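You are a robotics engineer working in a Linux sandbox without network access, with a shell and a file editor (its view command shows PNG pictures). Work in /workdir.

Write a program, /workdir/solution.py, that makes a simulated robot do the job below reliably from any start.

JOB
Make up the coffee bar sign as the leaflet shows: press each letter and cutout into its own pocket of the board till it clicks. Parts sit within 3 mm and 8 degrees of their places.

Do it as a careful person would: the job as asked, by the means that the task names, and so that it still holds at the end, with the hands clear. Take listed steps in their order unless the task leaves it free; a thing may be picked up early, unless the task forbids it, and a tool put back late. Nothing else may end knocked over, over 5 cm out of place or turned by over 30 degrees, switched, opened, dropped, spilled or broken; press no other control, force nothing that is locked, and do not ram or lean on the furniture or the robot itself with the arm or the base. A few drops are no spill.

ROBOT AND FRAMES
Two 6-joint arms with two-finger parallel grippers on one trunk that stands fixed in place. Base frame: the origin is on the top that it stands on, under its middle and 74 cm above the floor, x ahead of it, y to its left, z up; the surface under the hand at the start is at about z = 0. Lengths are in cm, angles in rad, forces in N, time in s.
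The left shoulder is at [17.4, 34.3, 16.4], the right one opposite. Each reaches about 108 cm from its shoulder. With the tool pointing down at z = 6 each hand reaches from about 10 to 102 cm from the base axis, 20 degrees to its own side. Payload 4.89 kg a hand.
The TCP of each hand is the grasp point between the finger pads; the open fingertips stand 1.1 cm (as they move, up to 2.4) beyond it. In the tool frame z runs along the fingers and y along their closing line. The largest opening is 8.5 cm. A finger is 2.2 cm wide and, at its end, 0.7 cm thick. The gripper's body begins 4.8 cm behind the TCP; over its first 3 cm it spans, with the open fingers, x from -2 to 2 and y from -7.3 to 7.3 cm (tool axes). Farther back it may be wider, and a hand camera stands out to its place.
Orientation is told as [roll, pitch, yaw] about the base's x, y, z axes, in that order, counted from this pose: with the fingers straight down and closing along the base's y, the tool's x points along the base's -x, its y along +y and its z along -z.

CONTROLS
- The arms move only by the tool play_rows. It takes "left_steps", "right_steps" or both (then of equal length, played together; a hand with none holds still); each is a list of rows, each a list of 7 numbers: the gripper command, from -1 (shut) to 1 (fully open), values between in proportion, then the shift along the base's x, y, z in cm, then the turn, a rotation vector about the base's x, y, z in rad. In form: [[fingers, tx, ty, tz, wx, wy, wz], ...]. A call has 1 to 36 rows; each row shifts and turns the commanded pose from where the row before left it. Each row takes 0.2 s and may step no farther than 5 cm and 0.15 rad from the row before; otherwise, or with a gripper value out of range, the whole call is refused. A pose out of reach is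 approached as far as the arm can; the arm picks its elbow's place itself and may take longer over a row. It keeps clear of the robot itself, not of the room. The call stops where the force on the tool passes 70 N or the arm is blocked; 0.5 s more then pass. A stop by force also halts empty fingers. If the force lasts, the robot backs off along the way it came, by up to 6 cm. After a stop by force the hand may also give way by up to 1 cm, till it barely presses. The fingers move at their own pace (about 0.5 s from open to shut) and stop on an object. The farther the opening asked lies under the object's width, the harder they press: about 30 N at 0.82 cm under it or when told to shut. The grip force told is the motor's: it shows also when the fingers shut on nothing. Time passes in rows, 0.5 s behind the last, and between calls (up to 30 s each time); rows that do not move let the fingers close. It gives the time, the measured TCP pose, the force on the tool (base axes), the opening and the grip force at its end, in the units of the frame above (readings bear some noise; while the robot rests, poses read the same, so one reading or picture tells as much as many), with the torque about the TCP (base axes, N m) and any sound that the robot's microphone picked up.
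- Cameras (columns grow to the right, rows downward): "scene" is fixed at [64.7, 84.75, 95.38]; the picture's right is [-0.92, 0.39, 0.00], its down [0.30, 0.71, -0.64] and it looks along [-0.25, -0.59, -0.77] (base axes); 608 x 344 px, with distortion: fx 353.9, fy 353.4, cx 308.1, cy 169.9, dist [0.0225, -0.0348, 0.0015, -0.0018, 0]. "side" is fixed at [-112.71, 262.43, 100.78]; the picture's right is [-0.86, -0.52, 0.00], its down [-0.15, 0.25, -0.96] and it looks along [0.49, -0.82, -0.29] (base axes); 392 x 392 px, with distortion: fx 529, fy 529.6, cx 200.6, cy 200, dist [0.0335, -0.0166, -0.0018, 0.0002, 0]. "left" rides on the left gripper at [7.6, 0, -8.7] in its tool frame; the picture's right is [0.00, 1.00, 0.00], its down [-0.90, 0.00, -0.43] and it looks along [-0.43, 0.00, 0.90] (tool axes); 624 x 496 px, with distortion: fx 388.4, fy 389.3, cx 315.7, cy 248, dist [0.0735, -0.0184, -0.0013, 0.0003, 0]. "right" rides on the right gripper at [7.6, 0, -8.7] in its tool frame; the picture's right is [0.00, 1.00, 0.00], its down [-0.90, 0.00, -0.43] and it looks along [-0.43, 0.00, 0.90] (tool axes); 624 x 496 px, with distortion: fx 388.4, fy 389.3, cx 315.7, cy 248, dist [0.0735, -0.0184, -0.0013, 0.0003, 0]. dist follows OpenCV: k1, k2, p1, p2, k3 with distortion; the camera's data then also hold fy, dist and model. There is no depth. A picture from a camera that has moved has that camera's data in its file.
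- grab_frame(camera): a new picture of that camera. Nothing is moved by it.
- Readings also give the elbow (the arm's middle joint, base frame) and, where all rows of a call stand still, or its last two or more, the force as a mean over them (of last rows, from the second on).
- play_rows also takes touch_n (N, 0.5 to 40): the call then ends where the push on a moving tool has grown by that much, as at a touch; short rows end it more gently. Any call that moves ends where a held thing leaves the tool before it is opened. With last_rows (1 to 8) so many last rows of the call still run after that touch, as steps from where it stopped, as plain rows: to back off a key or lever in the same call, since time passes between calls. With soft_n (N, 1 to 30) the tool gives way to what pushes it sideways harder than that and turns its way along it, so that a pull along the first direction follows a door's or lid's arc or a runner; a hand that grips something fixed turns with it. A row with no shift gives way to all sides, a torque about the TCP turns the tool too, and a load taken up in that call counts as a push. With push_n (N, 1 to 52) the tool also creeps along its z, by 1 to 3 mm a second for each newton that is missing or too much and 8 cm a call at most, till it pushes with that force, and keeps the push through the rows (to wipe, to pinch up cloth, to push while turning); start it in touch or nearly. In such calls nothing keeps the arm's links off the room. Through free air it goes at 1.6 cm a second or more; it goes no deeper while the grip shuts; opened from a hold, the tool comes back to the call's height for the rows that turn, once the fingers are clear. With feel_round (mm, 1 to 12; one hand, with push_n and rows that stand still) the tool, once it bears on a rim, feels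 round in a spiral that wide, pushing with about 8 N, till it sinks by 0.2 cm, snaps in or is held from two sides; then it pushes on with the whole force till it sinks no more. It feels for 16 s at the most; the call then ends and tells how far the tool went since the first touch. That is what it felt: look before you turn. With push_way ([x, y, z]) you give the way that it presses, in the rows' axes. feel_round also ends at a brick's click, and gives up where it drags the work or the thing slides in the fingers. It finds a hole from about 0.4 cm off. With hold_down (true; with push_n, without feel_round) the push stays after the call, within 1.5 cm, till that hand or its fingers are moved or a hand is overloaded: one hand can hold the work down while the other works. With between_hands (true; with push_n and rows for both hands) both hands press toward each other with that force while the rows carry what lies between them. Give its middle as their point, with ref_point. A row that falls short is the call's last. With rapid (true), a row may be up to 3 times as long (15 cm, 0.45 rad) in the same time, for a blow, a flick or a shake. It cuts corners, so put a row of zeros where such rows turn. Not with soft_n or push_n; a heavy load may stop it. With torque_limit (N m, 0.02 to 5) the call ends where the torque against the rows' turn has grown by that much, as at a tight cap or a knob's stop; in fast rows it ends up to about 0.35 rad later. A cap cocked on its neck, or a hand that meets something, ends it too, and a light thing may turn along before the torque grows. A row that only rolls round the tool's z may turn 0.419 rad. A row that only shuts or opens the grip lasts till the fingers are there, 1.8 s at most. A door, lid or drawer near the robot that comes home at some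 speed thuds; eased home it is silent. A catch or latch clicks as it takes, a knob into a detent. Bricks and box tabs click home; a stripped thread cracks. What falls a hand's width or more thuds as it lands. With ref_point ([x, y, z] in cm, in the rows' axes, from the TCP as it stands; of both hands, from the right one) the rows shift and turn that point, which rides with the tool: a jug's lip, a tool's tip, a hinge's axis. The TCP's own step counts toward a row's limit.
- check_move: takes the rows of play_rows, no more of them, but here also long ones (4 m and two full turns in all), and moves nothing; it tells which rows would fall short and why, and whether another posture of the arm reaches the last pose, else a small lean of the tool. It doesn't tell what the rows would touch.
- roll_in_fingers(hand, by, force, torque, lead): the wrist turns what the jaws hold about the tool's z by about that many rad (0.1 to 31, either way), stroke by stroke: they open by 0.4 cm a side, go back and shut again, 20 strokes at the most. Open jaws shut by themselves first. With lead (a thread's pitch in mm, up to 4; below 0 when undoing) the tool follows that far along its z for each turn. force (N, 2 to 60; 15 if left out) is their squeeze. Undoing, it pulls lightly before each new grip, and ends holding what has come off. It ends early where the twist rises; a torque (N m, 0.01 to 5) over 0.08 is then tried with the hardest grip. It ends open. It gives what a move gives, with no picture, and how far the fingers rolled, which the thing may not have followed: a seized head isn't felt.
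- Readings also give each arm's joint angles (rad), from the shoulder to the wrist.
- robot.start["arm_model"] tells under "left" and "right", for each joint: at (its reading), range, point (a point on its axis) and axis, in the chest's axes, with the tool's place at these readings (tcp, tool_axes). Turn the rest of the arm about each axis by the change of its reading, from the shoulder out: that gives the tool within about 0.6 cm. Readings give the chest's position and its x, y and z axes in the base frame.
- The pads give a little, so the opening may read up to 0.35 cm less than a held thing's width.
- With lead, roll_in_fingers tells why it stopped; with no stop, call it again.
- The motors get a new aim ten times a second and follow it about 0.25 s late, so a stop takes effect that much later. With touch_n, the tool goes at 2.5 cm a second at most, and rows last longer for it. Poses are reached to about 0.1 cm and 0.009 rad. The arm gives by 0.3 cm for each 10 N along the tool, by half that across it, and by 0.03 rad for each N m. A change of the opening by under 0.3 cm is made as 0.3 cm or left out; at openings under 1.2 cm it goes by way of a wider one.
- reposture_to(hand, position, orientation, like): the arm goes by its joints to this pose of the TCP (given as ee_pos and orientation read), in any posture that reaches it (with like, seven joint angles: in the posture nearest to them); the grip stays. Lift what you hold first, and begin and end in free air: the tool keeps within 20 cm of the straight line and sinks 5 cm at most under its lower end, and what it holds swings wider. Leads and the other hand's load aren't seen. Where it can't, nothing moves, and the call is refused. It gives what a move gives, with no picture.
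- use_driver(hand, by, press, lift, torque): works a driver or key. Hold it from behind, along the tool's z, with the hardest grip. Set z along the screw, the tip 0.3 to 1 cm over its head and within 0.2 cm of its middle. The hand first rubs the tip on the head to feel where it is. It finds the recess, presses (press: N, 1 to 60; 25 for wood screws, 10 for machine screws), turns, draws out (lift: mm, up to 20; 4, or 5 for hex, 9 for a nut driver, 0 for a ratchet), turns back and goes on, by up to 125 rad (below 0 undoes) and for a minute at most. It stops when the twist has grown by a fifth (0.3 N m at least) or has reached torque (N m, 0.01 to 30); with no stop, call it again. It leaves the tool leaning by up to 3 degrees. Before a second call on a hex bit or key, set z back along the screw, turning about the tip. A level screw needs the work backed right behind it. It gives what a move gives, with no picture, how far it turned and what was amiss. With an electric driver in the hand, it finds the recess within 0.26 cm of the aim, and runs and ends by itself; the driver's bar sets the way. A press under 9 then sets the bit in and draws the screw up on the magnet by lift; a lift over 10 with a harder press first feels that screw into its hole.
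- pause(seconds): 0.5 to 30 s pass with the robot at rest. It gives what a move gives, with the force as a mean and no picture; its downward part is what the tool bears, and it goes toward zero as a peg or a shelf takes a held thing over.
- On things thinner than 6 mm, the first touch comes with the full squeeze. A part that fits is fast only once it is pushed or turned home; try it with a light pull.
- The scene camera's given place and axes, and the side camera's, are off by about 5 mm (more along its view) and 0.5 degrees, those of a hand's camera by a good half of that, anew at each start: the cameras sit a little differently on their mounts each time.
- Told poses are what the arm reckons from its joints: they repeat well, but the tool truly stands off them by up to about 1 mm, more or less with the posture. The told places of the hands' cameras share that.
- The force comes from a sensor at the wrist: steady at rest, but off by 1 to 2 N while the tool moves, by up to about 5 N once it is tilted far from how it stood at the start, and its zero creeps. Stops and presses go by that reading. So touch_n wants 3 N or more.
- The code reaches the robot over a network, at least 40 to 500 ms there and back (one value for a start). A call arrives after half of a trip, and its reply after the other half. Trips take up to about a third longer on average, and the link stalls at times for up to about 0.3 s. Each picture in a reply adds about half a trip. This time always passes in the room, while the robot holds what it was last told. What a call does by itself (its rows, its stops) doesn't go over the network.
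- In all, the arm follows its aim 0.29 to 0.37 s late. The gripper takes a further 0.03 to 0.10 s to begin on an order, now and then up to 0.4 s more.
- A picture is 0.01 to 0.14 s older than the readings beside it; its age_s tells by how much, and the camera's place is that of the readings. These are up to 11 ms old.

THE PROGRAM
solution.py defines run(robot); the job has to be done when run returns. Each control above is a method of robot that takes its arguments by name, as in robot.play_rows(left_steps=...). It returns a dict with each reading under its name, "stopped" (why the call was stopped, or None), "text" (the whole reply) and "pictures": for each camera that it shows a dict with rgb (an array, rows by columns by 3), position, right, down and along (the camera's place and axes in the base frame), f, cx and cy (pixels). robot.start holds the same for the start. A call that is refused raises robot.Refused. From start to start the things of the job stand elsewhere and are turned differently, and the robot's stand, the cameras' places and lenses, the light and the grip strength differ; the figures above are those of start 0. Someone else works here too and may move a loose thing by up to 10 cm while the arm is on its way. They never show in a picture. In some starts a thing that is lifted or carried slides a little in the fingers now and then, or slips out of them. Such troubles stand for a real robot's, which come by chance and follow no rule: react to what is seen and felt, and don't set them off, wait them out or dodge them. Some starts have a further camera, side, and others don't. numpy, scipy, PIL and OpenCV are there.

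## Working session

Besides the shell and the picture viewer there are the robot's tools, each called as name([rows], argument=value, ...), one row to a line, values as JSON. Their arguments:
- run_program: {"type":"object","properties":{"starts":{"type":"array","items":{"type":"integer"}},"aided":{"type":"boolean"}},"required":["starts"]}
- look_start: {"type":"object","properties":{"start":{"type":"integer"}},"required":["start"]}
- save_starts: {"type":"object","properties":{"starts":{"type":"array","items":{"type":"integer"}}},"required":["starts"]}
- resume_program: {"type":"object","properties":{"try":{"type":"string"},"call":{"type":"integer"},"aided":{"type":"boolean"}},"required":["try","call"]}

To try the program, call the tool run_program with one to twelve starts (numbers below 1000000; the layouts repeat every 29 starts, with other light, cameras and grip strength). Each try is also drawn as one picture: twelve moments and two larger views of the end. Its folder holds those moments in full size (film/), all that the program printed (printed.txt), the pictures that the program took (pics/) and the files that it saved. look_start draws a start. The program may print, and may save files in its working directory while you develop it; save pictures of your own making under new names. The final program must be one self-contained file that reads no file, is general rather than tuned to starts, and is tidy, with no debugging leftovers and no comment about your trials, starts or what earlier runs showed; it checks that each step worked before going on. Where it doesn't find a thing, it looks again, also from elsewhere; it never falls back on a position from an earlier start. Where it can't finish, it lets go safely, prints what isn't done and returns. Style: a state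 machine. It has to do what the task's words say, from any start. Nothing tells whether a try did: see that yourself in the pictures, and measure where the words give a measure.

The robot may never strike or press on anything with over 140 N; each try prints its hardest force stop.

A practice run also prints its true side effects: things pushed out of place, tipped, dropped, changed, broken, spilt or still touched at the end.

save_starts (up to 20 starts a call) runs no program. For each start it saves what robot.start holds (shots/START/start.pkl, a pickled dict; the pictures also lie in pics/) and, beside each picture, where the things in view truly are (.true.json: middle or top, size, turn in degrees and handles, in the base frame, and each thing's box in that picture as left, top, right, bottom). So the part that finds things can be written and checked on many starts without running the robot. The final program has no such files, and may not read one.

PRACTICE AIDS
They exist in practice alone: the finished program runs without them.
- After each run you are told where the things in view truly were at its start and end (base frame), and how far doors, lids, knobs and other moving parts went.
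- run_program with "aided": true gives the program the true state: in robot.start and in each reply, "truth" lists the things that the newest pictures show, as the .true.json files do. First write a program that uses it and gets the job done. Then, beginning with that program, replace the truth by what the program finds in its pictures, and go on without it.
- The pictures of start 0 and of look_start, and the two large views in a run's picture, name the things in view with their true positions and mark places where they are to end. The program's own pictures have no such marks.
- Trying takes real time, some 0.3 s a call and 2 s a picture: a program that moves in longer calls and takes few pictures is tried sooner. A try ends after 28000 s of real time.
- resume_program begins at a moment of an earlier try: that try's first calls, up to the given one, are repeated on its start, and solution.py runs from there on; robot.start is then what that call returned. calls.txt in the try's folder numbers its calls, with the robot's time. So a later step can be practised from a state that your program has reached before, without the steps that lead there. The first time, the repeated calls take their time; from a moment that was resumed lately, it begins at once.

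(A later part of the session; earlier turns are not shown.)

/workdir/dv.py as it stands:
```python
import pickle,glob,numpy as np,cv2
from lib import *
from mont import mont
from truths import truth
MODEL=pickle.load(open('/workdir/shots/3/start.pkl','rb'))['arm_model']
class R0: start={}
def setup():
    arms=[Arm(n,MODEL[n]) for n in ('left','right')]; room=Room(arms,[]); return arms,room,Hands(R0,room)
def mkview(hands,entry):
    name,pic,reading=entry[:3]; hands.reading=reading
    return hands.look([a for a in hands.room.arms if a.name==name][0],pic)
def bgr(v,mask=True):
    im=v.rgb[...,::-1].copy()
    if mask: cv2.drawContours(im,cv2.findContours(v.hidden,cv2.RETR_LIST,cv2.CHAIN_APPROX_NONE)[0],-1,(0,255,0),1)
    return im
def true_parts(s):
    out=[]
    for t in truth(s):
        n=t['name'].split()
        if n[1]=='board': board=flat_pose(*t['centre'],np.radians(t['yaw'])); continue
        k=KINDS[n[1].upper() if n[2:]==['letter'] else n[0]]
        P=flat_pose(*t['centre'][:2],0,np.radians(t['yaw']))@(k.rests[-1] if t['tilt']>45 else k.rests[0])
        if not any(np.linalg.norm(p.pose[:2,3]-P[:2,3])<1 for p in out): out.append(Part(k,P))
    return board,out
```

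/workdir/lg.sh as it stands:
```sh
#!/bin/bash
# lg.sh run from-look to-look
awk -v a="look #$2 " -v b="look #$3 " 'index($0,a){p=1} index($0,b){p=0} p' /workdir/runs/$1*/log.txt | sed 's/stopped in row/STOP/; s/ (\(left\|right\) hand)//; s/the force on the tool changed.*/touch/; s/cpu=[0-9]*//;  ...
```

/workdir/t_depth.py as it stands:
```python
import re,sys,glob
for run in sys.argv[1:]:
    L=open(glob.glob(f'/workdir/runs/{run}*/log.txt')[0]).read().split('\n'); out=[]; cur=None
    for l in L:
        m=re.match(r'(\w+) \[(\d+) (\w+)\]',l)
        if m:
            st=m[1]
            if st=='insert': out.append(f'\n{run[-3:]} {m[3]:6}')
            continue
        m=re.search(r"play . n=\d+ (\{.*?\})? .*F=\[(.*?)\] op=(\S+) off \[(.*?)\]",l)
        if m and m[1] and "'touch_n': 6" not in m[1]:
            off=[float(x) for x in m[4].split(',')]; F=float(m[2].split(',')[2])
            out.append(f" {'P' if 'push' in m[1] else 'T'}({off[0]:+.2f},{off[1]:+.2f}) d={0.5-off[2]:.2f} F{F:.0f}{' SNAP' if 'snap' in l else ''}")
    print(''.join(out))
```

run_program(starts=[175,176,178,179,180,181])

```text
start 175: the program ran to its end; ended at 663 s after 406 calls; force stops 0; side effects: none; picture: runs/021_start175/film.png
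truly, at the start (base frame, cm): sign board middle [36.0, 20.0, 0.9], turned -90.0 degrees; cream c letter middle [40.6, 61.9, 1.0], turned -22.0 degrees; cream o letter middle [45.4, 1.5, 1.0], turned -90.0 degrees; cream f letter middle [14.5, -24.9, 1.0], turned -160.0 degrees; cream f letter middle [19.8, 70.3, 1.0], turned -134.0 degrees; cream e letter middle [31.0, 42.7, 1.0], turned 79.0 degrees; cream e letter middle [15.5, 22.0, 1.0], turned 100.0 degrees; yellow b letter middle [22.3, -1.6, 1.0], turned 74.0 degrees; yellow a letter middle [14.8, 6.8, 1.0], turned -30.0 degrees; yellow r letter middle [38.4, -21.2, 1.0], turned 79.0 degrees; cup cutout middle [49.7, 61.6, 1.0], turned -147.0 degrees; saucer cutout middle [41.6, 53.7, 0.6], turned 54.0 degrees; steam cutout middle [33.3, -1.7, 1.0], turned 33.0 degrees; steam cutout middle [38.9, -8.1, 1.0], turned 32.0 degrees; bean cutout middle [51.1, 15.8, 1.0], turned -65.0 degrees; bean cutout middle [46.9, -4.6, 1.0], turned -173.0 degrees
truly, at the end (base frame, cm): sign board middle [36.1, 20.0, 0.9], turned -90.0 degrees; cream c letter middle [43.3, 31.5, 2.3], turned -90.0 degrees; cream o letter middle [43.3, 26.9, 2.3], turned -90.0 degrees; cream f letter middle [43.3, 17.7, 2.3], turned -90.0 degrees; cream f letter middle [43.3, 22.3, 2.3], turned -90.0 degrees; cream e letter middle [43.3, 13.1, 2.3], turned -90.0 degrees; cream e letter middle [43.3, 8.5, 2.3], turned -90.0 degrees; yellow b letter middle [35.7, 31.5, 2.3], turned -90.0 degrees; yellow a letter middle [35.7, 26.9, 2.3], turned -90.0 degrees; yellow r letter middle [35.7, 22.3, 2.3], turned -90.0 degrees; cup cutout middle [30.3, 11.2, 2.3], turned -90.0 degrees; saucer cutout middle [27.0, 11.8, 2.3], turned -90.0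 degrees; steam cutout middle [36.1, 11.8, 2.3], turned 89.0 degrees; steam cutout middle [36.1, 14.5, 2.3], turned 90.0 degrees; steam cutout middle [36.1, 9.1, 2.3], turned -90.0 degrees; bean cutout middle [28.8, 30.0, 2.3], turned -90.0 degrees
16 of 16 parts are seated.
robot time 663.4 pictures 102 cpu 35

start 176: the program ran to its end; ended at 870 s after 495 calls; force stops 0; side effects: none; picture: runs/021_start176/film.png
truly, at the start (base frame, cm): sign board middle [38.6, 8.1, 0.9], turned -83.0 degrees; cream c letter middle [20.9, 39.5, 1.0], turned 110.0 degrees; cream o letter middle [35.0, -25.0, 1.0], turned -152.0 degrees; cream f letter middle [21.4, -19.3, 1.0], turned 39.0 degrees; cream f letter middle [19.8, 53.4, 1.0], turned -32.0 degrees; cream e letter middle [29.6, 31.8, 1.0], turned -156.0 degrees; cream e letter middle [36.0, 55.0, 1.0], turned -49.0 degrees; yellow b letter middle [32.8, -34.5, 1.0], turned 116.0 degrees; yellow a letter middle [19.7, -11.5, 1.0], turned 13.0 degrees; yellow r letter middle [12.4, -28.7, 1.0], turned 159.0 degrees; cup cutout middle [45.9, 36.6, 1.0], turned -144.0 degrees; saucer cutout middle [59.1, 48.3, 0.6], turned -72.0 degrees; steam cutout middle [29.2, -12.5, 1.0], turned -78.0 degrees; steam cutout middle [51.8, -18.0, 1.0], turned 54.0 degrees; steam cutout middle [52.7, 31.3, 1.0], turned -43.0 degrees; bean cutout middle [19.9, 14.3, 1.0], turned -67.0 degrees
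truly, at the end (base frame, cm): sign board middle [38.7, 8.1, 0.9], turned -83.0 degrees; cream c letter middle [44.6, 20.4, 2.3], turned -83.0 degrees; cream o letter middle [45.1, 15.8, 2.3], turned -83.0 degrees; cream f letter middle [45.6, 11.2, 2.3], turned -84.0 degrees; cream f letter middle [46.2, 6.6, 2.3], turned -84.0 degrees; cream e letter middle [46.7, 2.1, 2.3], turned -83.0 degrees; cream e letter middle [47.2, -2.5, 2.3], turned -84.0 degrees; yellow b letter middle [37.0, 19.5, 2.3], turned -84.0 degrees; yellow a letter middle [37.6, 14.9, 2.3], turned -84.0 degrees; yellow r letter middle [38.1, 10.3, 2.3], turned -83.0 degrees; cup cutout middle [34.0, -1.3, 2.3], turned -83.0 degrees; saucer cutout middle [30.6, -1.1, 2.3], turned -83.0 degrees; steam cutout middle [39.4, 2.6, 2.3], turned -83.0 degrees; steam cutout middle [39.7, 0.0, 2.3], turned 97.0 degrees; steam cutout middle [40.0, -2.7, 2.3], turned -84.0 degrees; bean cutout middle [30.3, 17.2, 2.3], turned -84.0 degrees
t=476 #64 A: the part slipped from the fingers
t=589 #79 R: the part slipped from the fingers
16 of 16 parts are seated.
robot time 870.1 pictures 118 cpu 50

start 178: the program ran to its end; ended at 722 s after 413 calls; force stops 0; side effects: none; picture: runs/021_start178/film.png
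truly, at the start (base frame, cm): sign board middle [35.0, 0.2, 0.9], turned -89.0 degrees; cream c letter middle [25.9, 30.7, 1.0], turned 160.0 degrees; cream o letter middle [44.4, -29.0, 1.0], turned 30.0 degrees; cream f letter middle [36.8, -47.6, 1.0], turned -105.0 degrees; cream f letter middle [14.6, 26.0, 1.0], turned 136.0 degrees; cream e letter middle [44.7, 32.3, 1.0], turned -155.0 degrees; cream e letter middle [36.1, 21.7, 1.0], turned -160.0 degrees; yellow b letter middle [29.1, -22.6, 1.0], turned -101.0 degrees; yellow a letter middle [36.6, -27.3, 1.0], turned 161.0 degrees; yellow r letter middle [21.1, -43.3, 1.0], turned -112.0 degrees; cup cutout middle [20.2, 48.6, 1.0], turned 74.0 degrees; saucer cutout middle [24.7, 22.3, 0.6], turned 89.0 degrees; steam cutout middle [17.1, -30.0, 1.0], turned -166.0 degrees; steam cutout middle [43.7, -19.5, 1.0], turned -171.0 degrees; steam cutout middle [50.9, -0.8, 1.0], turned 104.0 degrees; bean cutout middle [15.5, 2.4, 1.0], turned -91.0 degrees
truly, at the end (base frame, cm): sign board middle [35.2, 0.1, 0.9], turned -89.0 degrees; cream c letter middle [42.2, 11.8, 2.3], turned -89.0 degrees; cream o letter middle [42.2, 7.2, 2.3], turned 91.0 degrees; cream f letter middle [42.3, 2.6, 2.3], turned -89.0 degrees; cream f letter middle [42.4, -2.0, 2.3], turned -89.0 degrees; cream e letter middle [42.5, -11.2, 2.3], turned -89.0 degrees; cream e letter middle [42.5, -6.6, 2.3], turned -89.0 degrees; yellow b letter middle [34.6, 11.6, 2.3], turned -89.0 degrees; yellow a letter middle [34.6, 7.0, 2.3], turned -89.0 degrees; yellow r letter middle [34.7, 2.4, 2.3], turned -89.0 degrees; cup cutout middle [29.5, -8.8, 2.3], turned -90.0 degrees; saucer cutout middle [26.2, -8.2, 2.3], turned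 -89.0 degrees; steam cutout middle [35.3, -10.8, 2.3], turned -89.0 degrees; steam cutout middle [35.3, -8.1, 2.3], turned -89.0 degrees; steam cutout middle [35.2, -5.4, 2.3], turned 91.0 degrees; bean cutout middle [27.7, 10.0, 2.3], turned -89.0 degrees
t=445 #56 saucer: the part slipped from the fingers
16 of 16 parts are seated.
robot time 721.5 pictures 93 cpu 29

start 179: the program ran to its end; ended at 783 s after 502 calls; force stops 0; side effects: none; picture: runs/021_start179/film.png
truly, at the start (base frame, cm): sign board middle [38.9, 1.7, 0.9], turned -91.0 degrees; cream c letter middle [16.8, 32.8, 1.0], turned 50.0 degrees; cream o letter middle [45.0, -23.8, 1.0], turned -14.0 degrees; cream f letter middle [36.3, -34.3, 1.0], turned 120.0 degrees; cream f letter middle [37.1, 22.7, 1.0], turned -19.0 degrees; cream e letter middle [14.0, 13.2, 1.0], turned 5.0 degrees; cream e letter middle [30.9, 52.7, 1.0], turned -1.0 degrees; yellow b letter middle [22.9, -22.8, 1.0], turned 89.0 degrees; yellow a letter middle [20.1, -13.5, 1.0], turned -85.0 degrees; yellow r letter middle [47.0, -34.2, 1.0], turned 102.0 degrees; cup cutout middle [44.8, 42.6, 1.0], turned -7.0 degrees; saucer cutout middle [11.7, 0.9, 0.6], turned 130.0 degrees; steam cutout middle [35.9, -20.1, 1.0], turned 113.0 degrees; steam cutout middle [29.7, -43.6, 1.0], turned 31.0 degrees; steam cutout middle [34.4, 38.3, 1.0], turned -79.0 degrees; bean cutout middle [24.1, 39.3, 1.0], turned 53.0 degrees
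truly, at the end (base frame, cm): sign board middle [39.1, 1.8, 0.9], turned -90.0 degrees; cream c letter middle [46.4, 13.2, 2.3], turned -91.0 degrees; cream o letter middle [46.3, 8.6, 2.3], turned 90.0 degrees; cream f letter middle [46.3, -0.6, 2.3], turned -90.0 degrees; cream f letter middle [46.3, 4.0, 2.3], turned -90.0 degrees; cream e letter middle [46.2, -5.2, 2.3], turned -91.0 degrees; cream e letter middle [46.2, -9.8, 2.3], turned -91.0 degrees; yellow b letter middle [38.8, 13.3, 2.3], turned -91.0 degrees; yellow a letter middle [38.7, 8.7, 2.3], turned -91.0 degrees; yellow r letter middle [38.7, 4.1, 2.3], turned -91.0 degrees; cup cutout middle [33.2, -7.0, 2.3], turned -91.0 degrees; saucer cutout middle [29.9, -6.4, 2.3], turned -90.0 degrees; steam cutout middle [39.0, -3.7, 2.3], turned 90.0 degrees; steam cutout middle [39.0, -6.4, 2.3], turned 90.0 degrees; steam cutout middle [39.0, -9.1, 2.3], turned -90.0 degrees; bean cutout middle [31.9, 11.8, 2.3], turned 90.0 degrees
t=85 #14 C: the part slipped from the fingers
t=191 #19 C: the part did not go into its pocket
t=215 #22 C: the part slipped from the fingers
t=605 #83 steam: the part could not be made out
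16 of 16 parts are seated.
robot time 783.3 pictures 109 cpu 37

start 180: the program ran to its end; ended at 628 s after 392 calls; force stops 0; side effects: none; picture: runs/021_start180/film.png
truly, at the start (base frame, cm): sign board middle [36.7, -12.0, 0.9], turned -87.0 degrees; cream c letter middle [36.8, 28.2, 1.0], turned -135.0 degrees; cream o letter middle [46.0, -53.0, 1.0], turned -9.0 degrees; cream f letter middle [21.3, -40.8, 1.0], turned 6.0 degrees; cream f letter middle [47.3, 24.3, 1.0], turned -93.0 degrees; cream e letter middle [34.0, 17.2, 1.0], turned 0.0 degrees; cream e letter middle [18.5, 33.6, 1.0], turned 58.0 degrees; yellow b letter middle [24.8, -55.0, 1.0], turned -138.0 degrees; yellow a letter middle [17.5, -17.8, 1.0], turned 171.0 degrees; yellow r letter middle [40.2, -33.6, 1.0], turned 104.0 degrees; cup cutout middle [56.9, 20.7, 1.0], turned -127.0 degrees; saucer cutout middle [27.8, 12.6, 0.6], turned 67.0 degrees; steam cutout middle [53.1, -48.1, 1.0], turned -169.0 degrees; steam cutout middle [51.7, -15.0, 1.0], turned -166.0 degrees; steam cutout middle [19.2, -1.5, 1.0], turned -17.0 degrees; bean cutout middle [51.5, 12.2, 1.0], turned -24.0 degrees
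truly, at the end (base frame, cm): sign board middle [36.9, -12.1, 0.9], turned -87.0 degrees; cream c letter middle [43.5, -0.2, 2.3], turned -87.0 degrees; cream o letter middle [43.7, -4.8, 2.3], turned 93.0 degrees; cream f letter middle [44.2, -14.0, 2.3], turned -88.0 degrees; cream f letter middle [43.9, -9.4, 2.3], turned -87.0 degrees; cream e letter middle [44.4, -18.6, 2.3], turned -88.0 degrees; cream e letter middle [44.6, -23.2, 2.3], turned -87.0 degrees; yellow b letter middle [35.9, -0.6, 2.3], turned -87.0 degrees; yellow a letter middle [36.1, -5.2, 2.3], turned -87.0 degrees; yellow r letter middle [36.4, -9.8, 2.3], turned -87.0 degrees; cup cutout middle [31.5, -21.2, 2.3], turned -87.0 degrees; saucer cutout middle [28.2, -20.7, 2.3], turned -87.0 degrees; steam cutout middle [37.1, -17.6, 2.3], turned -87.0 degrees; steam cutout middle [37.3, -20.3, 2.3], turned -87.0 degrees; steam cutout middle [37.4, -23.0, 2.3], turned -87.0 degrees; bean cutout middle [29.1, -2.4, 2.3], turned -89.0 degrees
16 of 16 parts are seated.
robot time 628.3 pictures 92 cpu 31

start 181: the program ran to its end; ended at 745 s after 451 calls; force stops 0; side effects: none; picture: runs/021_start181/film.png
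truly, at the start (base frame, cm): sign board middle [36.0, 4.1, 0.9], turned -88.0 degrees; cream c letter middle [33.6, 25.8, 1.0], turned 108.0 degrees; cream o letter middle [23.1, -16.2, 1.0], turned -76.0 degrees; cream f letter middle [30.9, -34.5, 1.0], turned -118.0 degrees; cream f letter middle [18.6, 22.1, 1.0], turned 118.0 degrees; cream e letter middle [26.9, 27.5, 1.0], turned -10.0 degrees; cream e letter middle [11.4, 28.9, 1.0], turned 156.0 degrees; yellow b letter middle [44.6, -32.4, 1.0], turned -99.0 degrees; yellow a letter middle [14.5, -3.5, 1.0], turned -87.0 degrees; yellow r letter middle [5.2, -21.8, 1.0], turned -89.0 degrees; cup cutout middle [38.3, 49.8, 1.0], turned 174.0 degrees; saucer cutout middle [28.9, 50.5, 0.6], turned 124.0 degrees; steam cutout middle [19.3, 2.5, 1.0], turned 40.0 degrees; steam cutout middle [18.9, -22.3, 1.0], turned 111.0 degrees; steam cutout middle [14.0, 8.2, 1.0], turned -43.0 degrees; bean cutout middle [32.0, 34.8, 1.0], turned -117.0 degrees
truly, at the end (base frame, cm): sign board middle [36.1, 4.0, 0.9], turned -88.0 degrees; cream c letter middle [42.9, 15.7, 2.3], turned -88.0 degrees; cream o letter middle [43.1, 11.2, 2.3], turned -88.0 degrees; cream f letter middle [43.2, 6.6, 2.3], turned -88.0 degrees; cream f letter middle [43.4, 2.0, 2.3], turned -87.0 degrees; cream e letter middle [43.6, -2.6, 2.3], turned -88.0 degrees; cream e letter middle [43.8, -7.2, 2.3], turned -88.0 degrees; yellow b letter middle [35.3, 15.4, 2.3], turned -88.0 degrees; yellow a letter middle [35.5, 10.9, 2.3], turned -88.0 degrees; yellow r letter middle [35.6, 6.3, 2.3], turned -88.0 degrees; cup cutout middle [30.7, -5.0, 2.3], turned -89.0 degrees; saucer cutout middle [27.4, -4.6, 2.3], turned -88.0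 degrees; steam cutout middle [36.4, -1.5, 2.3], turned 93.0 degrees; steam cutout middle [36.6, -6.9, 2.3], turned 93.0 degrees; steam cutout middle [36.5, -4.2, 2.3], turned -88.0 degrees; bean cutout middle [28.7, 7.7, 2.3], turned -88.0 degrees
16 of 16 parts are seated.
robot time 744.6 pictures 102 cpu 35
```

```bash
cd /workdir && ./lg.sh 021_start179 13 27 150 | cut -c1-150 | awk '!/^choose|^approach/' | grep -v "touch_n': 4} t=1[2-8]" | head -90; python t_depth.py 021_start179 | head -4 | cut -c1-900
```

```text
   look #13 right
      near fit [0.01,-0.006,-0.029,-0.003,-0.0,0.007] 0.86 109
   play r n=1  t=79.4 at [20.91,25.87,3.15] F=[-0.1,0.3,0.0] op=4.8  
   look #14 right
      near fit [-0.009,0.007,-0.041,-0.004,-0.0,0.007] 0.83 89
carry [0 C] 
   play r n=3  t=81.0 at [20.92,25.91,7.75] F=[-0.2,-0.3,-0.7] op=4.8  
   play r n=16  t=82.7 at [29.43,22.93,7.67] F=[-0.2,0.4,-0.6] op=3.49 STOP 6: the held thing left the tool; the commanded  
       {'stopped': 'STOP 6: the held thing left the tool; the commanded pose is now the measured one','stopped in row 6 (right hand)': 'the held thing
lost_hold [0 C] 
   play r n=1  t=83.8 at [29.44,22.93,7.66] F=[-0.1,0.4,-0.7] op=5.41  
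   play r n=2  t=85.0 at [29.44,22.9,10.64] F=[0.6,0.0,-1.1] op=5.41  
!!! SETBACK C the part slipped from the fingers
locate [0 C] 
   play r n=4  t=86.6 at [30.53,22.96,21.94] F=[1.0,-0.4,-1.3] op=8.48  
   look #15 right
      fit_board [0.059,0.074,-0.002,-0.0,-0.0,0.0] 0.90 206
      note_parts steam:0.69@[34.2,38.2] bean:0.74@[24.0,39.3] F:0.89@[37.0,22.7] C:0.86@[25.5,24.2] E:0.87@[14.0,13.1]
   play r n=4  t=89.3 at [25.55,24.26,10.05] F=[0.0,-0.2,-0.3] op=6.59  
look_below [0 C] 
   look #16 right
      note_parts C:0.87@[25.5,24.3]
take [0 C]  w=4.8 op=6.6 pocket=0 tilt=0
   play r n=15 {'touch_n': 6} t=94.1 at [25.59,24.28,3.05] F=[0.7,0.2,-0.1] op=6.59  
   look #17 right
      near fit [-0.026,-0.002,-0.024,0.001,0.004,0.002] 0.90 117
   play r n=1  t=95.5 at [25.6,24.29,3.09] F=[0.7,0.2,-0.2] op=4.8  
   look #18 right
      near fit [-0.007,0.008,-0.019,-0.0,0.005,0.003] 0.82 87
carry [0 C] 
   play r n=3  t=97.2 at [25.61,24.31,7.57] F=[0.3,-0.5,-0.6] op=4.8  
   play r n=14  t=100.8 at [46.23,13.1,7.47] F=[0.1,0.6,-0.5] op=4.8  
align [0 C] 
   look #19 right
      fit_held [-0.012,0.008,0.011,0.004,-0.008,-0.002]
      fit_board [0.065,-0.007,0.056,0.001,0.0,0.001] 0.80 223
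insert [0 C] 
   play r n=5 {'touch_n': 6} t=102.9 at [46.29,13.05,5.9] F=[0.6,0.6,-0.2] op=4.8 off [-0.003,-0.022,1.425,0.006,0.002,-0.002]  
   play r n=14 {'touch_n': 4} t=105.6 at [46.31,13.07,4.88] F=[-0.3,-0.4,0.9] op=4.8 off [0.017,-0.002,0.405,0.006,0.002,-0.002] STOP 10: touch
   play r n=3  t=107.0 at [46.27,12.94,5.55] F=[0.6,1.0,-0.6] op=4.8 off [-0.023,-0.132,1.075,-0.003,0.0,0.006]  
   play r n=11 {'touch_n': 4} t=109.1 at [46.28,12.96,4.87] F=[-0.6,0.5,0.8] op=4.8 off [-0.013,-0.112,0.395,-0.003,0.0,0.006] STOP 8: touch
   play r n=6 {'push_n': 8.0,'push_way': [0,0,-1]} t=111.1 at [46.28,12.96,4.87] F=[-1.7,-1.5,7.4] op=4.8 off [-0.013,-0.112,0.395,-0.001,0.0,0.006]  
   play r n=3  t=112.5 at [46.23,13.13,5.23] F=[0.4,0.1,-0.9] op=4.8 off [-0.063,0.058,0.755,-0.003,0.002,-0.003]  
   play r n=9 {'touch_n': 4} t=114.2 at [46.33,13.25,4.78] F=[-0.4,-0.4,1.1] op=4.8 off [0.037,0.178,0.305,-0.003,0.002,-0.003] STOP 5: touch
   play r n=6 {'push_n': 8.0,'push_way': [0,0,-1]} t=116.2 at [46.32,13.23,4.76] F=[-3.0,-3.5,9.2] op=4.8 off [0.027,0.158,0.285,0.002,-0.003,-0.002] 
   play r n=3  t=117.5 at [46.14,13.07,5.06] F=[-0.1,-0.5,0.2] op=4.8 off [-0.153,-0.002,0.585,0.002,-0.003,-0.002]  
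   play r n=7 {'touch_n': 4} t=119.1 at [46.17,13.03,4.88] F=[0.1,0.0,0.9] op=4.8 off [-0.123,-0.042,0.405,0.002,-0.003,-0.002] STOP 5: touch
   play r n=3  t=120.5 at [46.36,13.06,5.56] F=[-0.3,-0.2,-0.3] op=4.8 off [0.067,-0.012,1.085,0.002,0.005,-0.002]  
   play r n=3  t=124.1 at [46.24,12.85,5.56] F=[0.0,0.1,-0.7] op=4.8 off [-0.053,-0.222,1.085,-0.006,-0.005,0.006]  
   play r n=4  t=127.9 at [46.27,13.33,5.55] F=[-0.3,-0.3,-0.5] op=4.8 off [-0.023,0.258,1.075,0.002,0.006,-0.002]  
   play r n=6 {'push_n': 8.0,'push_way': [0,0,-1]} t=132.4 at [46.35,13.32,4.84] F=[-3.3,-3.3,9.1] op=4.8 off [0.057,0.248,0.365,0.006,0.004,-0.002]  
   play r n=3  t=133.7 at [46.23,13.11,5.19] F=[0.1,0.1,-0.3] op=4.8 off [-0.063,0.038,0.715,-0.003,0.002,-0.002]  
   play r n=6 {'push_n': 8.0,'push_way': [0,0,-1]} t=137.4 at [46.25,13.1,4.87] F=[-2.8,-2.1,8.6] op=4.8 off [-0.043,0.028,0.395,-0.001,0.0,-0.003]  
   play r n=3  t=138.8 at [46.18,12.89,5.23] F=[-0.2,0.7,-0.4] op=4.8 off [-0.113,-0.182,0.755,-0.003,0.002,-0.002]  
   play r n=3  t=141.8 at [46.39,13.22,5.55] F=[-0.1,0.2,-0.9] op=4.8 off [0.097,0.148,1.075,-0.003,-0.007,0.006]  
   play r n=6 {'push_n': 8.0,'push_way': [0,0,-1]} t=146.0 at [46.47,13.24,4.85] F=[-1.4,-1.1,7.2] op=4.8 off [0.177,0.168,0.375,-0.001,-0.003,0.008] 
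   play r n=3  t=147.4 at [46.41,12.94,5.23] F=[0.5,0.7,-0.5] op=4.8 off [0.117,-0.132,0.755,-0.003,0.002,-0.003]  
   play r n=3  t=150.6 at [46.15,13.21,5.59] F=[0.1,0.0,-0.8] op=4.8 off [-0.143,0.138,1.115,0.006,0.004,-0.002]  
   play r n=6 {'push_n': 8.0,'push_way': [0,0,-1]} t=154.8 at [46.18,13.21,4.86] F=[-1.8,-1.6,7.1] op=4.8 off [-0.113,0.138,0.385,0.006,0.0,-0.002]  
   play r n=3  t=156.2 at [46.01,13.06,5.25] F=[0.3,-0.7,-0.9] op=4.8 off [-0.283,-0.012,0.775,-0.003,0.002,-0.002]  
   play r n=4  t=159.7 at [46.52,13.12,5.56] F=[0.4,0.3,-0.2] op=4.8 off [0.227,0.048,1.085,-0.001,-0.007,0.006]  
   play r n=4  t=163.6 at [46.27,12.69,5.55] F=[0.7,0.0,-0.7] op=4.8 off [-0.023,-0.382,1.075,-0.003,0.002,-0.003]  
   play r n=4  t=167.4 at [46.31,13.38,5.57] F=[-0.9,-0.4,-0.2] op=4.8 off [0.017,0.308,1.095,0.005,0.002,-0.003]  
   play r n=6 {'push_n': 8.0,'push_way': [0,0,-1]} t=171.7 at [46.3,13.48,4.85] F=[0.7,-1.5,8.4] op=4.8 off [0.007,0.408,0.375,0.009,-0.001,-0.002]  
   play r n=4  t=173.2 at [46.18,12.8,5.22] F=[-0.1,0.0,-0.6] op=4.8 off [-0.113,-0.272,0.745,-0.003,0.002,0.006]  
   play r n=6 {'push_n': 8.0,'push_way': [0,0,-1]} t=176.9 at [46.16,12.8,4.84] F=[-1.7,-2.0,8.9] op=4.8 off [-0.133,-0.272,0.365,-0.001,0.0,0.006]  
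   play r n=4  t=178.4 at [46.39,13.32,5.17] F=[-0.1,-0.2,-0.4] op=4.8 off [0.097,0.248,0.695,-0.003,0.002,-0.002]  
   play r n=4  t=181.7 at [46.44,12.79,5.57] F=[1.2,0.4,0.4] op=4.8 off [0.147,-0.282,1.095,-0.003,0.002,-0.002]  
   play r n=6 {'push_n': 8.0,'push_way': [0,0,-1]} t=186.0 at [46.47,12.87,4.85] F=[-3.2,-2.3,9.4] op=4.8 off [0.177,-0.202,0.375,-0.001,0.0,-0.002]  
   play r n=4  t=187.6 at [46.07,13.32,5.19] F=[0.1,0.0,-0.6] op=4.8 off [-0.223,0.248,0.715,-0.003,0.002,-0.002]  
   play r n=6 {'push_n': 8.0,'push_way': [0,0,-1]} t=191.2 at [46.22,13.32,4.82] F=[0.9,-1.8,6.4] op=4.8 off [-0.073,0.248,0.345,0.002,0.002,-0.002]  
withdraw [0 C] 
!!! SETBACK C the part did not go into its pocket
   play r n=2  t=192.4 at [46.16,13.36,7.35] F=[0.0,-0.3,-1.3] op=4.8  
put_aside [0 C] 
carry [0 C] 
   play r n=5  t=194.2 at [47.96,28.56,7.43] F=[-0.3,-0.4,-0.1] op=4.8  
set_down [0 C] 
   play r n=22 {'touch_n': 4} t=199.1 at [48.1,28.63,3.07] F=[0.5,0.0,0.8] op=4.8 STOP 21: touch
   play r n=1  t=200.2 at [48.11,28.63,3.07] F=[0.5,0.1,0.4] op=5.7  
   play r n=2  t=201.4 at [48.08,28.62,6.51] F=[0.0,0.0,-0.2] op=5.7  
   play r n=2  t=202.9 at [48.09,28.64,9.98] F=[0.6,0.1,-0.7] op=6.56  
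look_below [0 C] 
   look #20 right
      note_parts F:0.69@[37.1,22.8] C:0.86@[48.1,28.7]
take [0 C]  w=4.8 op=6.6 pocket=0 tilt=0
   play r n=15 {'touch_n': 6} t=207.6 at [48.12,28.56,3.11] F=[0.0,-0.3,0.0] op=6.56  
   look #21 right
      near fit [0.015,-0.004,-0.043,0.002,0.0,0.001] 0.89 119
   play r n=1  t=209.0 at [48.12,28.56,3.14] F=[-0.1,-0.2,-0.2] op=4.8  

179 C      T(+0.02,-0.00) d=0.09 F1 T(-0.01,-0.11) d=0.10 F1 P(-0.01,-0.11) d=0.10 F7 T(+0.04,+0.18) d=0.20 F1 P(+0.03,+0.16) d=0.22 F9 T(-0.12,-0.04) d=0.09 F1 T(+0.20,+0.01) d=0.09 F1 T(-0.03,-0.24) d=0.09 F0 T(+0.06,+0.26) d=0.12 F0 P(+0.06,+0.25) d=0.14 F9 T(-0.04,+0.02) d=0.10 F0 P(-0.04,+0.03) d=0.10 F9 T(-0.09,-0.14) d=0.09 F0 T(+0.17,+0.17) d=0.12 F1 P(+0.18,+0.17) d=0.12 F7 T(+0.12,-0.16) d=0.09 F1 T(-0.11,+0.14) d=0.10 F1 P(-0.11,+0.14) d=0.11 F7 T(-0.27,-0.00) d=0.09 F-0 T(+0.27,-0.03) d=0.09 F0 T(-0.00,-0.35) d=0.09 F0 T(+0.03,+0.41) d=0.11 F1 P(+0.01,+0.41) d=0.12 F8 T(-0.14,-0.27) d=0.12 F0 P(-0.13,-0.27) d=0.14 F9 T(+0.11,+0.23) d=0.09 F0 T(+0.17,-0.20) d=0.11 F1 P(+0.18,-0.20) d=0.12 F9 T(-0.09,+0.26) d=0.10 F1 P(-0.07,+0.25) d=0.16 F6
179 C      T(+0.03,+0.08) d=0.49 F1 P(-0.00,+0.10) d=0.62 F23 SNAP
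179 O      T(+0.02,+0.02) d=0.45 F1 P(-0.02,+0.06) d=0.58 F21 SNAP
```

```bash
cd /workdir && grep -n "feel_round" -r src_v1/*.py | cut -c1-220; grep -h -A1 "feel_round" runs/0*/log.txt runs/0*/printed.txt 2>/dev/null | cut -c1-330 | head -30; grep -n "105.6\|102.9" runs/021_start179/calls.txt
```

```text
src_v1/dev_log.py:17:            if 'feel_round' in o or (r['stopped'] and 'touch_n' not in o): say('      ', {k: v for k, v in r.items() if not k.startswith(('left_', 'right_', 'chest', 'text', 'pictures', 'time', 'trut
src_v1/p9_job.py:300:                hands.play(arm, still, push_n=PRESS, push_way=[0, 0, -1], feel_round=4)
   play l n=6 {'push_n': 22.0, 'push_way': [0, 0, -1], 'feel_round': 4} t=693.5 at [35.49, 13.63, 4.11] F=[-0.2, 1.2, 9.2] op=3.6 off [0.199, 0.238, -0.547, 0.002, 0.001, 0.043]  
       {'stopped': None, 'the left tool went since the first touch': [0.22, 0.23, -0.98]}
--
   play l n=6 {'push_n': 22.0, 'push_way': [0, 0, -1], 'feel_round': 4} t=731.8 at [36.33, -18.04, 4.1] F=[0.4, -0.6, 2.4] op=3.64 off [-0.097, 0.014, -0.577, 0.002, -0.005, 0.006] stopped in row 6 (left hand): it sank and bears again, or is held from two  snap
       {'stopped': 'stopped in row 6 (left hand): it sank and bears again, or is held from two sides; the commanded pose is now the measured one', 'the left tool went since the first touch': [-0.09, -0.02, -1.0], 'heard': 'snap', 'stopped in row 6 (left hand)': 'it sank and bears again, or is held from two sides; the commanded p
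--
   play r n=6 {'push_n': 22.0, 'push_way': [0, 0, -1], 'feel_round': 4} t=291.1 at [10.76, 9.61, 4.27] F=[-0.7, 0.3, 1.0] op=4.8 off [-0.042, 0.02, -0.084, -0.008, 0.003, 0.007] stopped in row 6 (right hand): it sank and bears again, or is held from two snap
       {'stopped': 'stopped in row 6 (right hand): it sank and bears again, or is held from two sides; the commanded pose is now the measured one', 'the right tool went since the first touch': [-0.03, -0.04, -0.45], 'heard': 'snap', 'stopped in row 6 (right hand)': 'it sank and bears again, or is held from two sides; the command
--
   play l n=6 {'push_n': 22.0, 'push_way': [0, 0, -1], 'feel_round': 4} t=399.1 at [14.47, 22.61, 4.96] F=[-0.6, -1.0, 1.0] op=3.81 off [-0.048, -0.001, -0.285, 0.004, 0.01, -0.007] stopped in row 6 (left hand): it sank and bears again, or is held from two  snap
       {'stopped': 'stopped in row 6 (left hand): it sank and bears again, or is held from two sides; the commanded pose is now the measured one', 'the left tool went since the first touch': [-0.11, 0.03, -0.72], 'heard': 'snap', 'stopped in row 6 (left hand)': 'it sank and bears again, or is held from two sides; the commanded p
--
   play l n=6 {'push_n': 22.0, 'push_way': [0, 0, -1], 'feel_round': 4} t=489.8 at [14.08, 25.1, 4.0] F=[0.2, -0.3, 1.6] op=5.61 off [0.272, 0.25, -0.306, 0.002, 0.001, -0.005] stopped in row 6 (left hand): it sank and bears again, or is held from two  
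       {'stopped': 'stopped in row 6 (left hand): it sank and bears again, or is held from two sides; the commanded pose is now the measured one', 'the left tool went since the first touch': [0.21, 0.22, -0.69], 'stops so far': '1, the hardest at 70 N', 'stopped in row 6 (left hand)': 'it sank and bears again, or is held from tw
--
   play l n=6 {'push_n': 22.0, 'push_way': [0, 0, -1], 'feel_round': 4} t=613.7 at [13.62, 16.93, 4.19] F=[0.6, -0.8, 1.3] op=2.91 off [-0.17, 0.087, -0.344, 0.013, -0.001, 0.006] stopped in row 6 (left hand): it sank and bears again, or is held from two  
       {'stopped': 'stopped in row 6 (left hand): it sank and bears again, or is held from two sides; the commanded pose is now the measured one', 'the left tool went since the first touch': [-0.14, 0.11, -0.8], 'stops so far': '1, the hardest at 70 N', 'stopped in row 6 (left hand)': 'it sank and bears again, or is held from tw
--
   play l n=6 {'push_n': 22.0, 'push_way': [0, 0, -1], 'feel_round': 4} t=80.6 at [11.67, -12.06, 4.43] F=[-0.1, -1.1, 0.8] op=4.8 off [-0.049, 0.058, -0.068, -0.006, -0.005, -0.001] stopped in row 6 (left hand): it sank and bears again, or is held from two  snap
       {'stopped': 'stopped in row 6 (left hand): it sank and bears again, or is held from two sides; the commanded pose is now the measured one', 'the left tool went since the first touch': [-0.13, 0.04, -0.49], 'heard': 'snap', 'stopped in row 6 (left hand)': 'it sank and bears again, or is held from two sides; the commanded p
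--
   play l n=6 {'push_n': 22.0, 'push_way': [0, 0, -1], 'feel_round': 4} t=395.1 at [18.75, -3.5, 4.22] F=[-1.8, -5.3, 6.5] op=4.8 off [-0.252, 0.128, -0.213, -0.035, 0.035, -0.016]  
       {'stopped': None, 'the left tool went since the first touch': [-0.26, 0.18, -0.48]}
--
   play l n=6 {'push_n': 22.0, 'push_way': [0, 0, -1], 'feel_round': 4} t=746.4 at [17.97, 10.37, 4.59] F=[0.0, -2.1, 0.9] op=3.64 off [-0.013, 0.129, -0.117, 0.002, 0.002, 0.002] stopped in row 6 (left hand): it sank and bears again, or is held from two  snap
       {'stopped': 'stopped in row 6 (left hand): it sank and bears again, or is held from two sides; the commanded pose is now the measured one', 'the left tool went since the first touch': [-0.04, 0.16, -0.5], 'heard': 'snap', 'stopped in row 6 (left hand)': 'it sank and bears again, or is held from two sides; the commanded po
60:60 102.9 s play_rows
61:61 105.6 s play_rows
```

```bash
cd /workdir && ./lg.sh 021_start179 82 86 130 | awk '!/^choose|^approach/' | tail -22; ./lg.sh 021_start178 55 58 130 | awk '!/^choose|^approach/' | head -14
```

```text
   look #82 left
      note_parts steam:0.73@[29.5,-43.7]
take [11 steam]  w=3.62 op=5.4 pocket=11 tilt=0
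   play l n=16 {'touch_n': 6} t=603.3 at [29.51,-43.72,3.24] F=[0.0,-0.1,0.4] op=5.47  
   look #83 left
      near fit [-0.005,-0.036,-0.009,-0.001,0.001,0.004] 0.51 33
   play l n=2  t=604.9 at [29.53,-43.7,6.48] F=[-0.4,0.1,0.3] op=5.47  
!!! SETBACK steam the part could not be made out
locate [11 steam] 
   play l n=7  t=607.4 at [32.23,-37.17,20.68] F=[0.5,0.2,0.7] op=8.51  
   look #84 left
      fit_board [0.0,0.0,0.0,0.0,0.0,0.0] 0.00 0
      note_parts steam:0.81@[29.5,-43.6]
   play l n=7  t=610.5 at [35.99,-20.13,10.2] F=[0.4,-0.6,0.7] op=5.44  
look_below [11 steam] 
   look #85 left
      note_parts steam:0.83@[35.8,-20.1]
take [11 steam]  w=3.62 op=5.4 pocket=11 tilt=0
   play l n=15 {'touch_n': 6} t=615.0 at [35.85,-20.19,3.22] F=[0.2,-0.1,0.6] op=5.44  
   look #55 left
      near fit [-0.005,-0.018,-0.038,-0.0,-0.001,-0.002] 0.94 60
   play l n=1  t=432.0 at [26.14,22.26,2.3] F=[2.2,0.1,1.0] op=5.6  
   look #56 left
      near fit [-0.05,0.044,-0.035,-0.0,-0.002,0.008] 0.91 55
carry [9 saucer] 
   play l n=3  t=434.0 at [26.1,22.28,6.86] F=[2.2,-0.2,0.2] op=5.6  
   play l n=21  t=439.3 at [33.05,28.85,6.88] F=[0.4,-1.1,-0.1] op=5.6  
set_down [9 saucer] 
   play l n=22 {'touch_n': 4} t=442.5 at [32.98,28.69,3.27] F=[0.7,-0.6,0.5] op=4.28 STOP 12: touch
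lost_hold [9 saucer] 
   play l n=1  t=443.9 at [32.99,28.7,3.28] F=[1.0,-0.8,0.0] op=6.19  
   play l n=2  t=445.2 at [32.93,28.67,6.35] F=[1.1,-0.9,-0.2] op=6.19  
!!! SETBACK saucer the part slipped from the fingers
```

```bash
cd /workdir && ./lg.sh 021_start179 72 84 130 | grep "near\|note_\|^take"; grep -h "near fit" runs/021*/log.txt runs/019*/log.txt | awk '{print $(NF-1)}' | sort -n | awk '{a[NR]=$1} END{print a[1],a[5],a[10],a[20],a[50],a[int(NR/2)],NR}'; python sv.py 021_start179:83 82
```

```text
      near fit [-0.012,-0.022,-0.016,-0.009,-0.0,-0.008] 0.80 83
      note_parts steam:0.75@[29.5,-43.7]
take [11 steam]  w=3.62 op=5.4 pocket=11 tilt=0
      near fit [-0.02,0.004,-0.007,-0.001,0.0,0.002] 0.54 35
      note_parts steam:0.77@[29.5,-43.7]
take [11 steam]  w=3.62 op=5.4 pocket=11 tilt=0
      near fit [-0.013,-0.024,-0.009,-0.001,0.001,0.004] 0.52 34
      note_parts steam:0.76@[29.5,-43.7]
take [11 steam]  w=3.62 op=5.4 pocket=11 tilt=0
      near fit [0.008,-0.01,-0.006,-0.001,0.001,-0.002] 0.51 33
      note_parts steam:0.75@[29.5,-43.7]
take [11 steam]  w=3.62 op=5.4 pocket=11 tilt=0
      near fit [0.011,-0.009,-0.006,-0.001,0.001,0.0] 0.51 33
      note_parts steam:0.73@[29.5,-43.7]
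take [11 steam]  w=3.62 op=5.4 pocket=11 tilt=0
      near fit [-0.005,-0.036,-0.009,-0.001,0.001,0.004] 0.51 33
0.00 0.36 0.49 0.55 0.66 0.83 379
83 steam 0.42 [ 29.5 -43.7   1. ] [0. 0. 1.]
82 steam 0.73 [ 29.5 -43.7   0.9] [0. 0. 1.]
```

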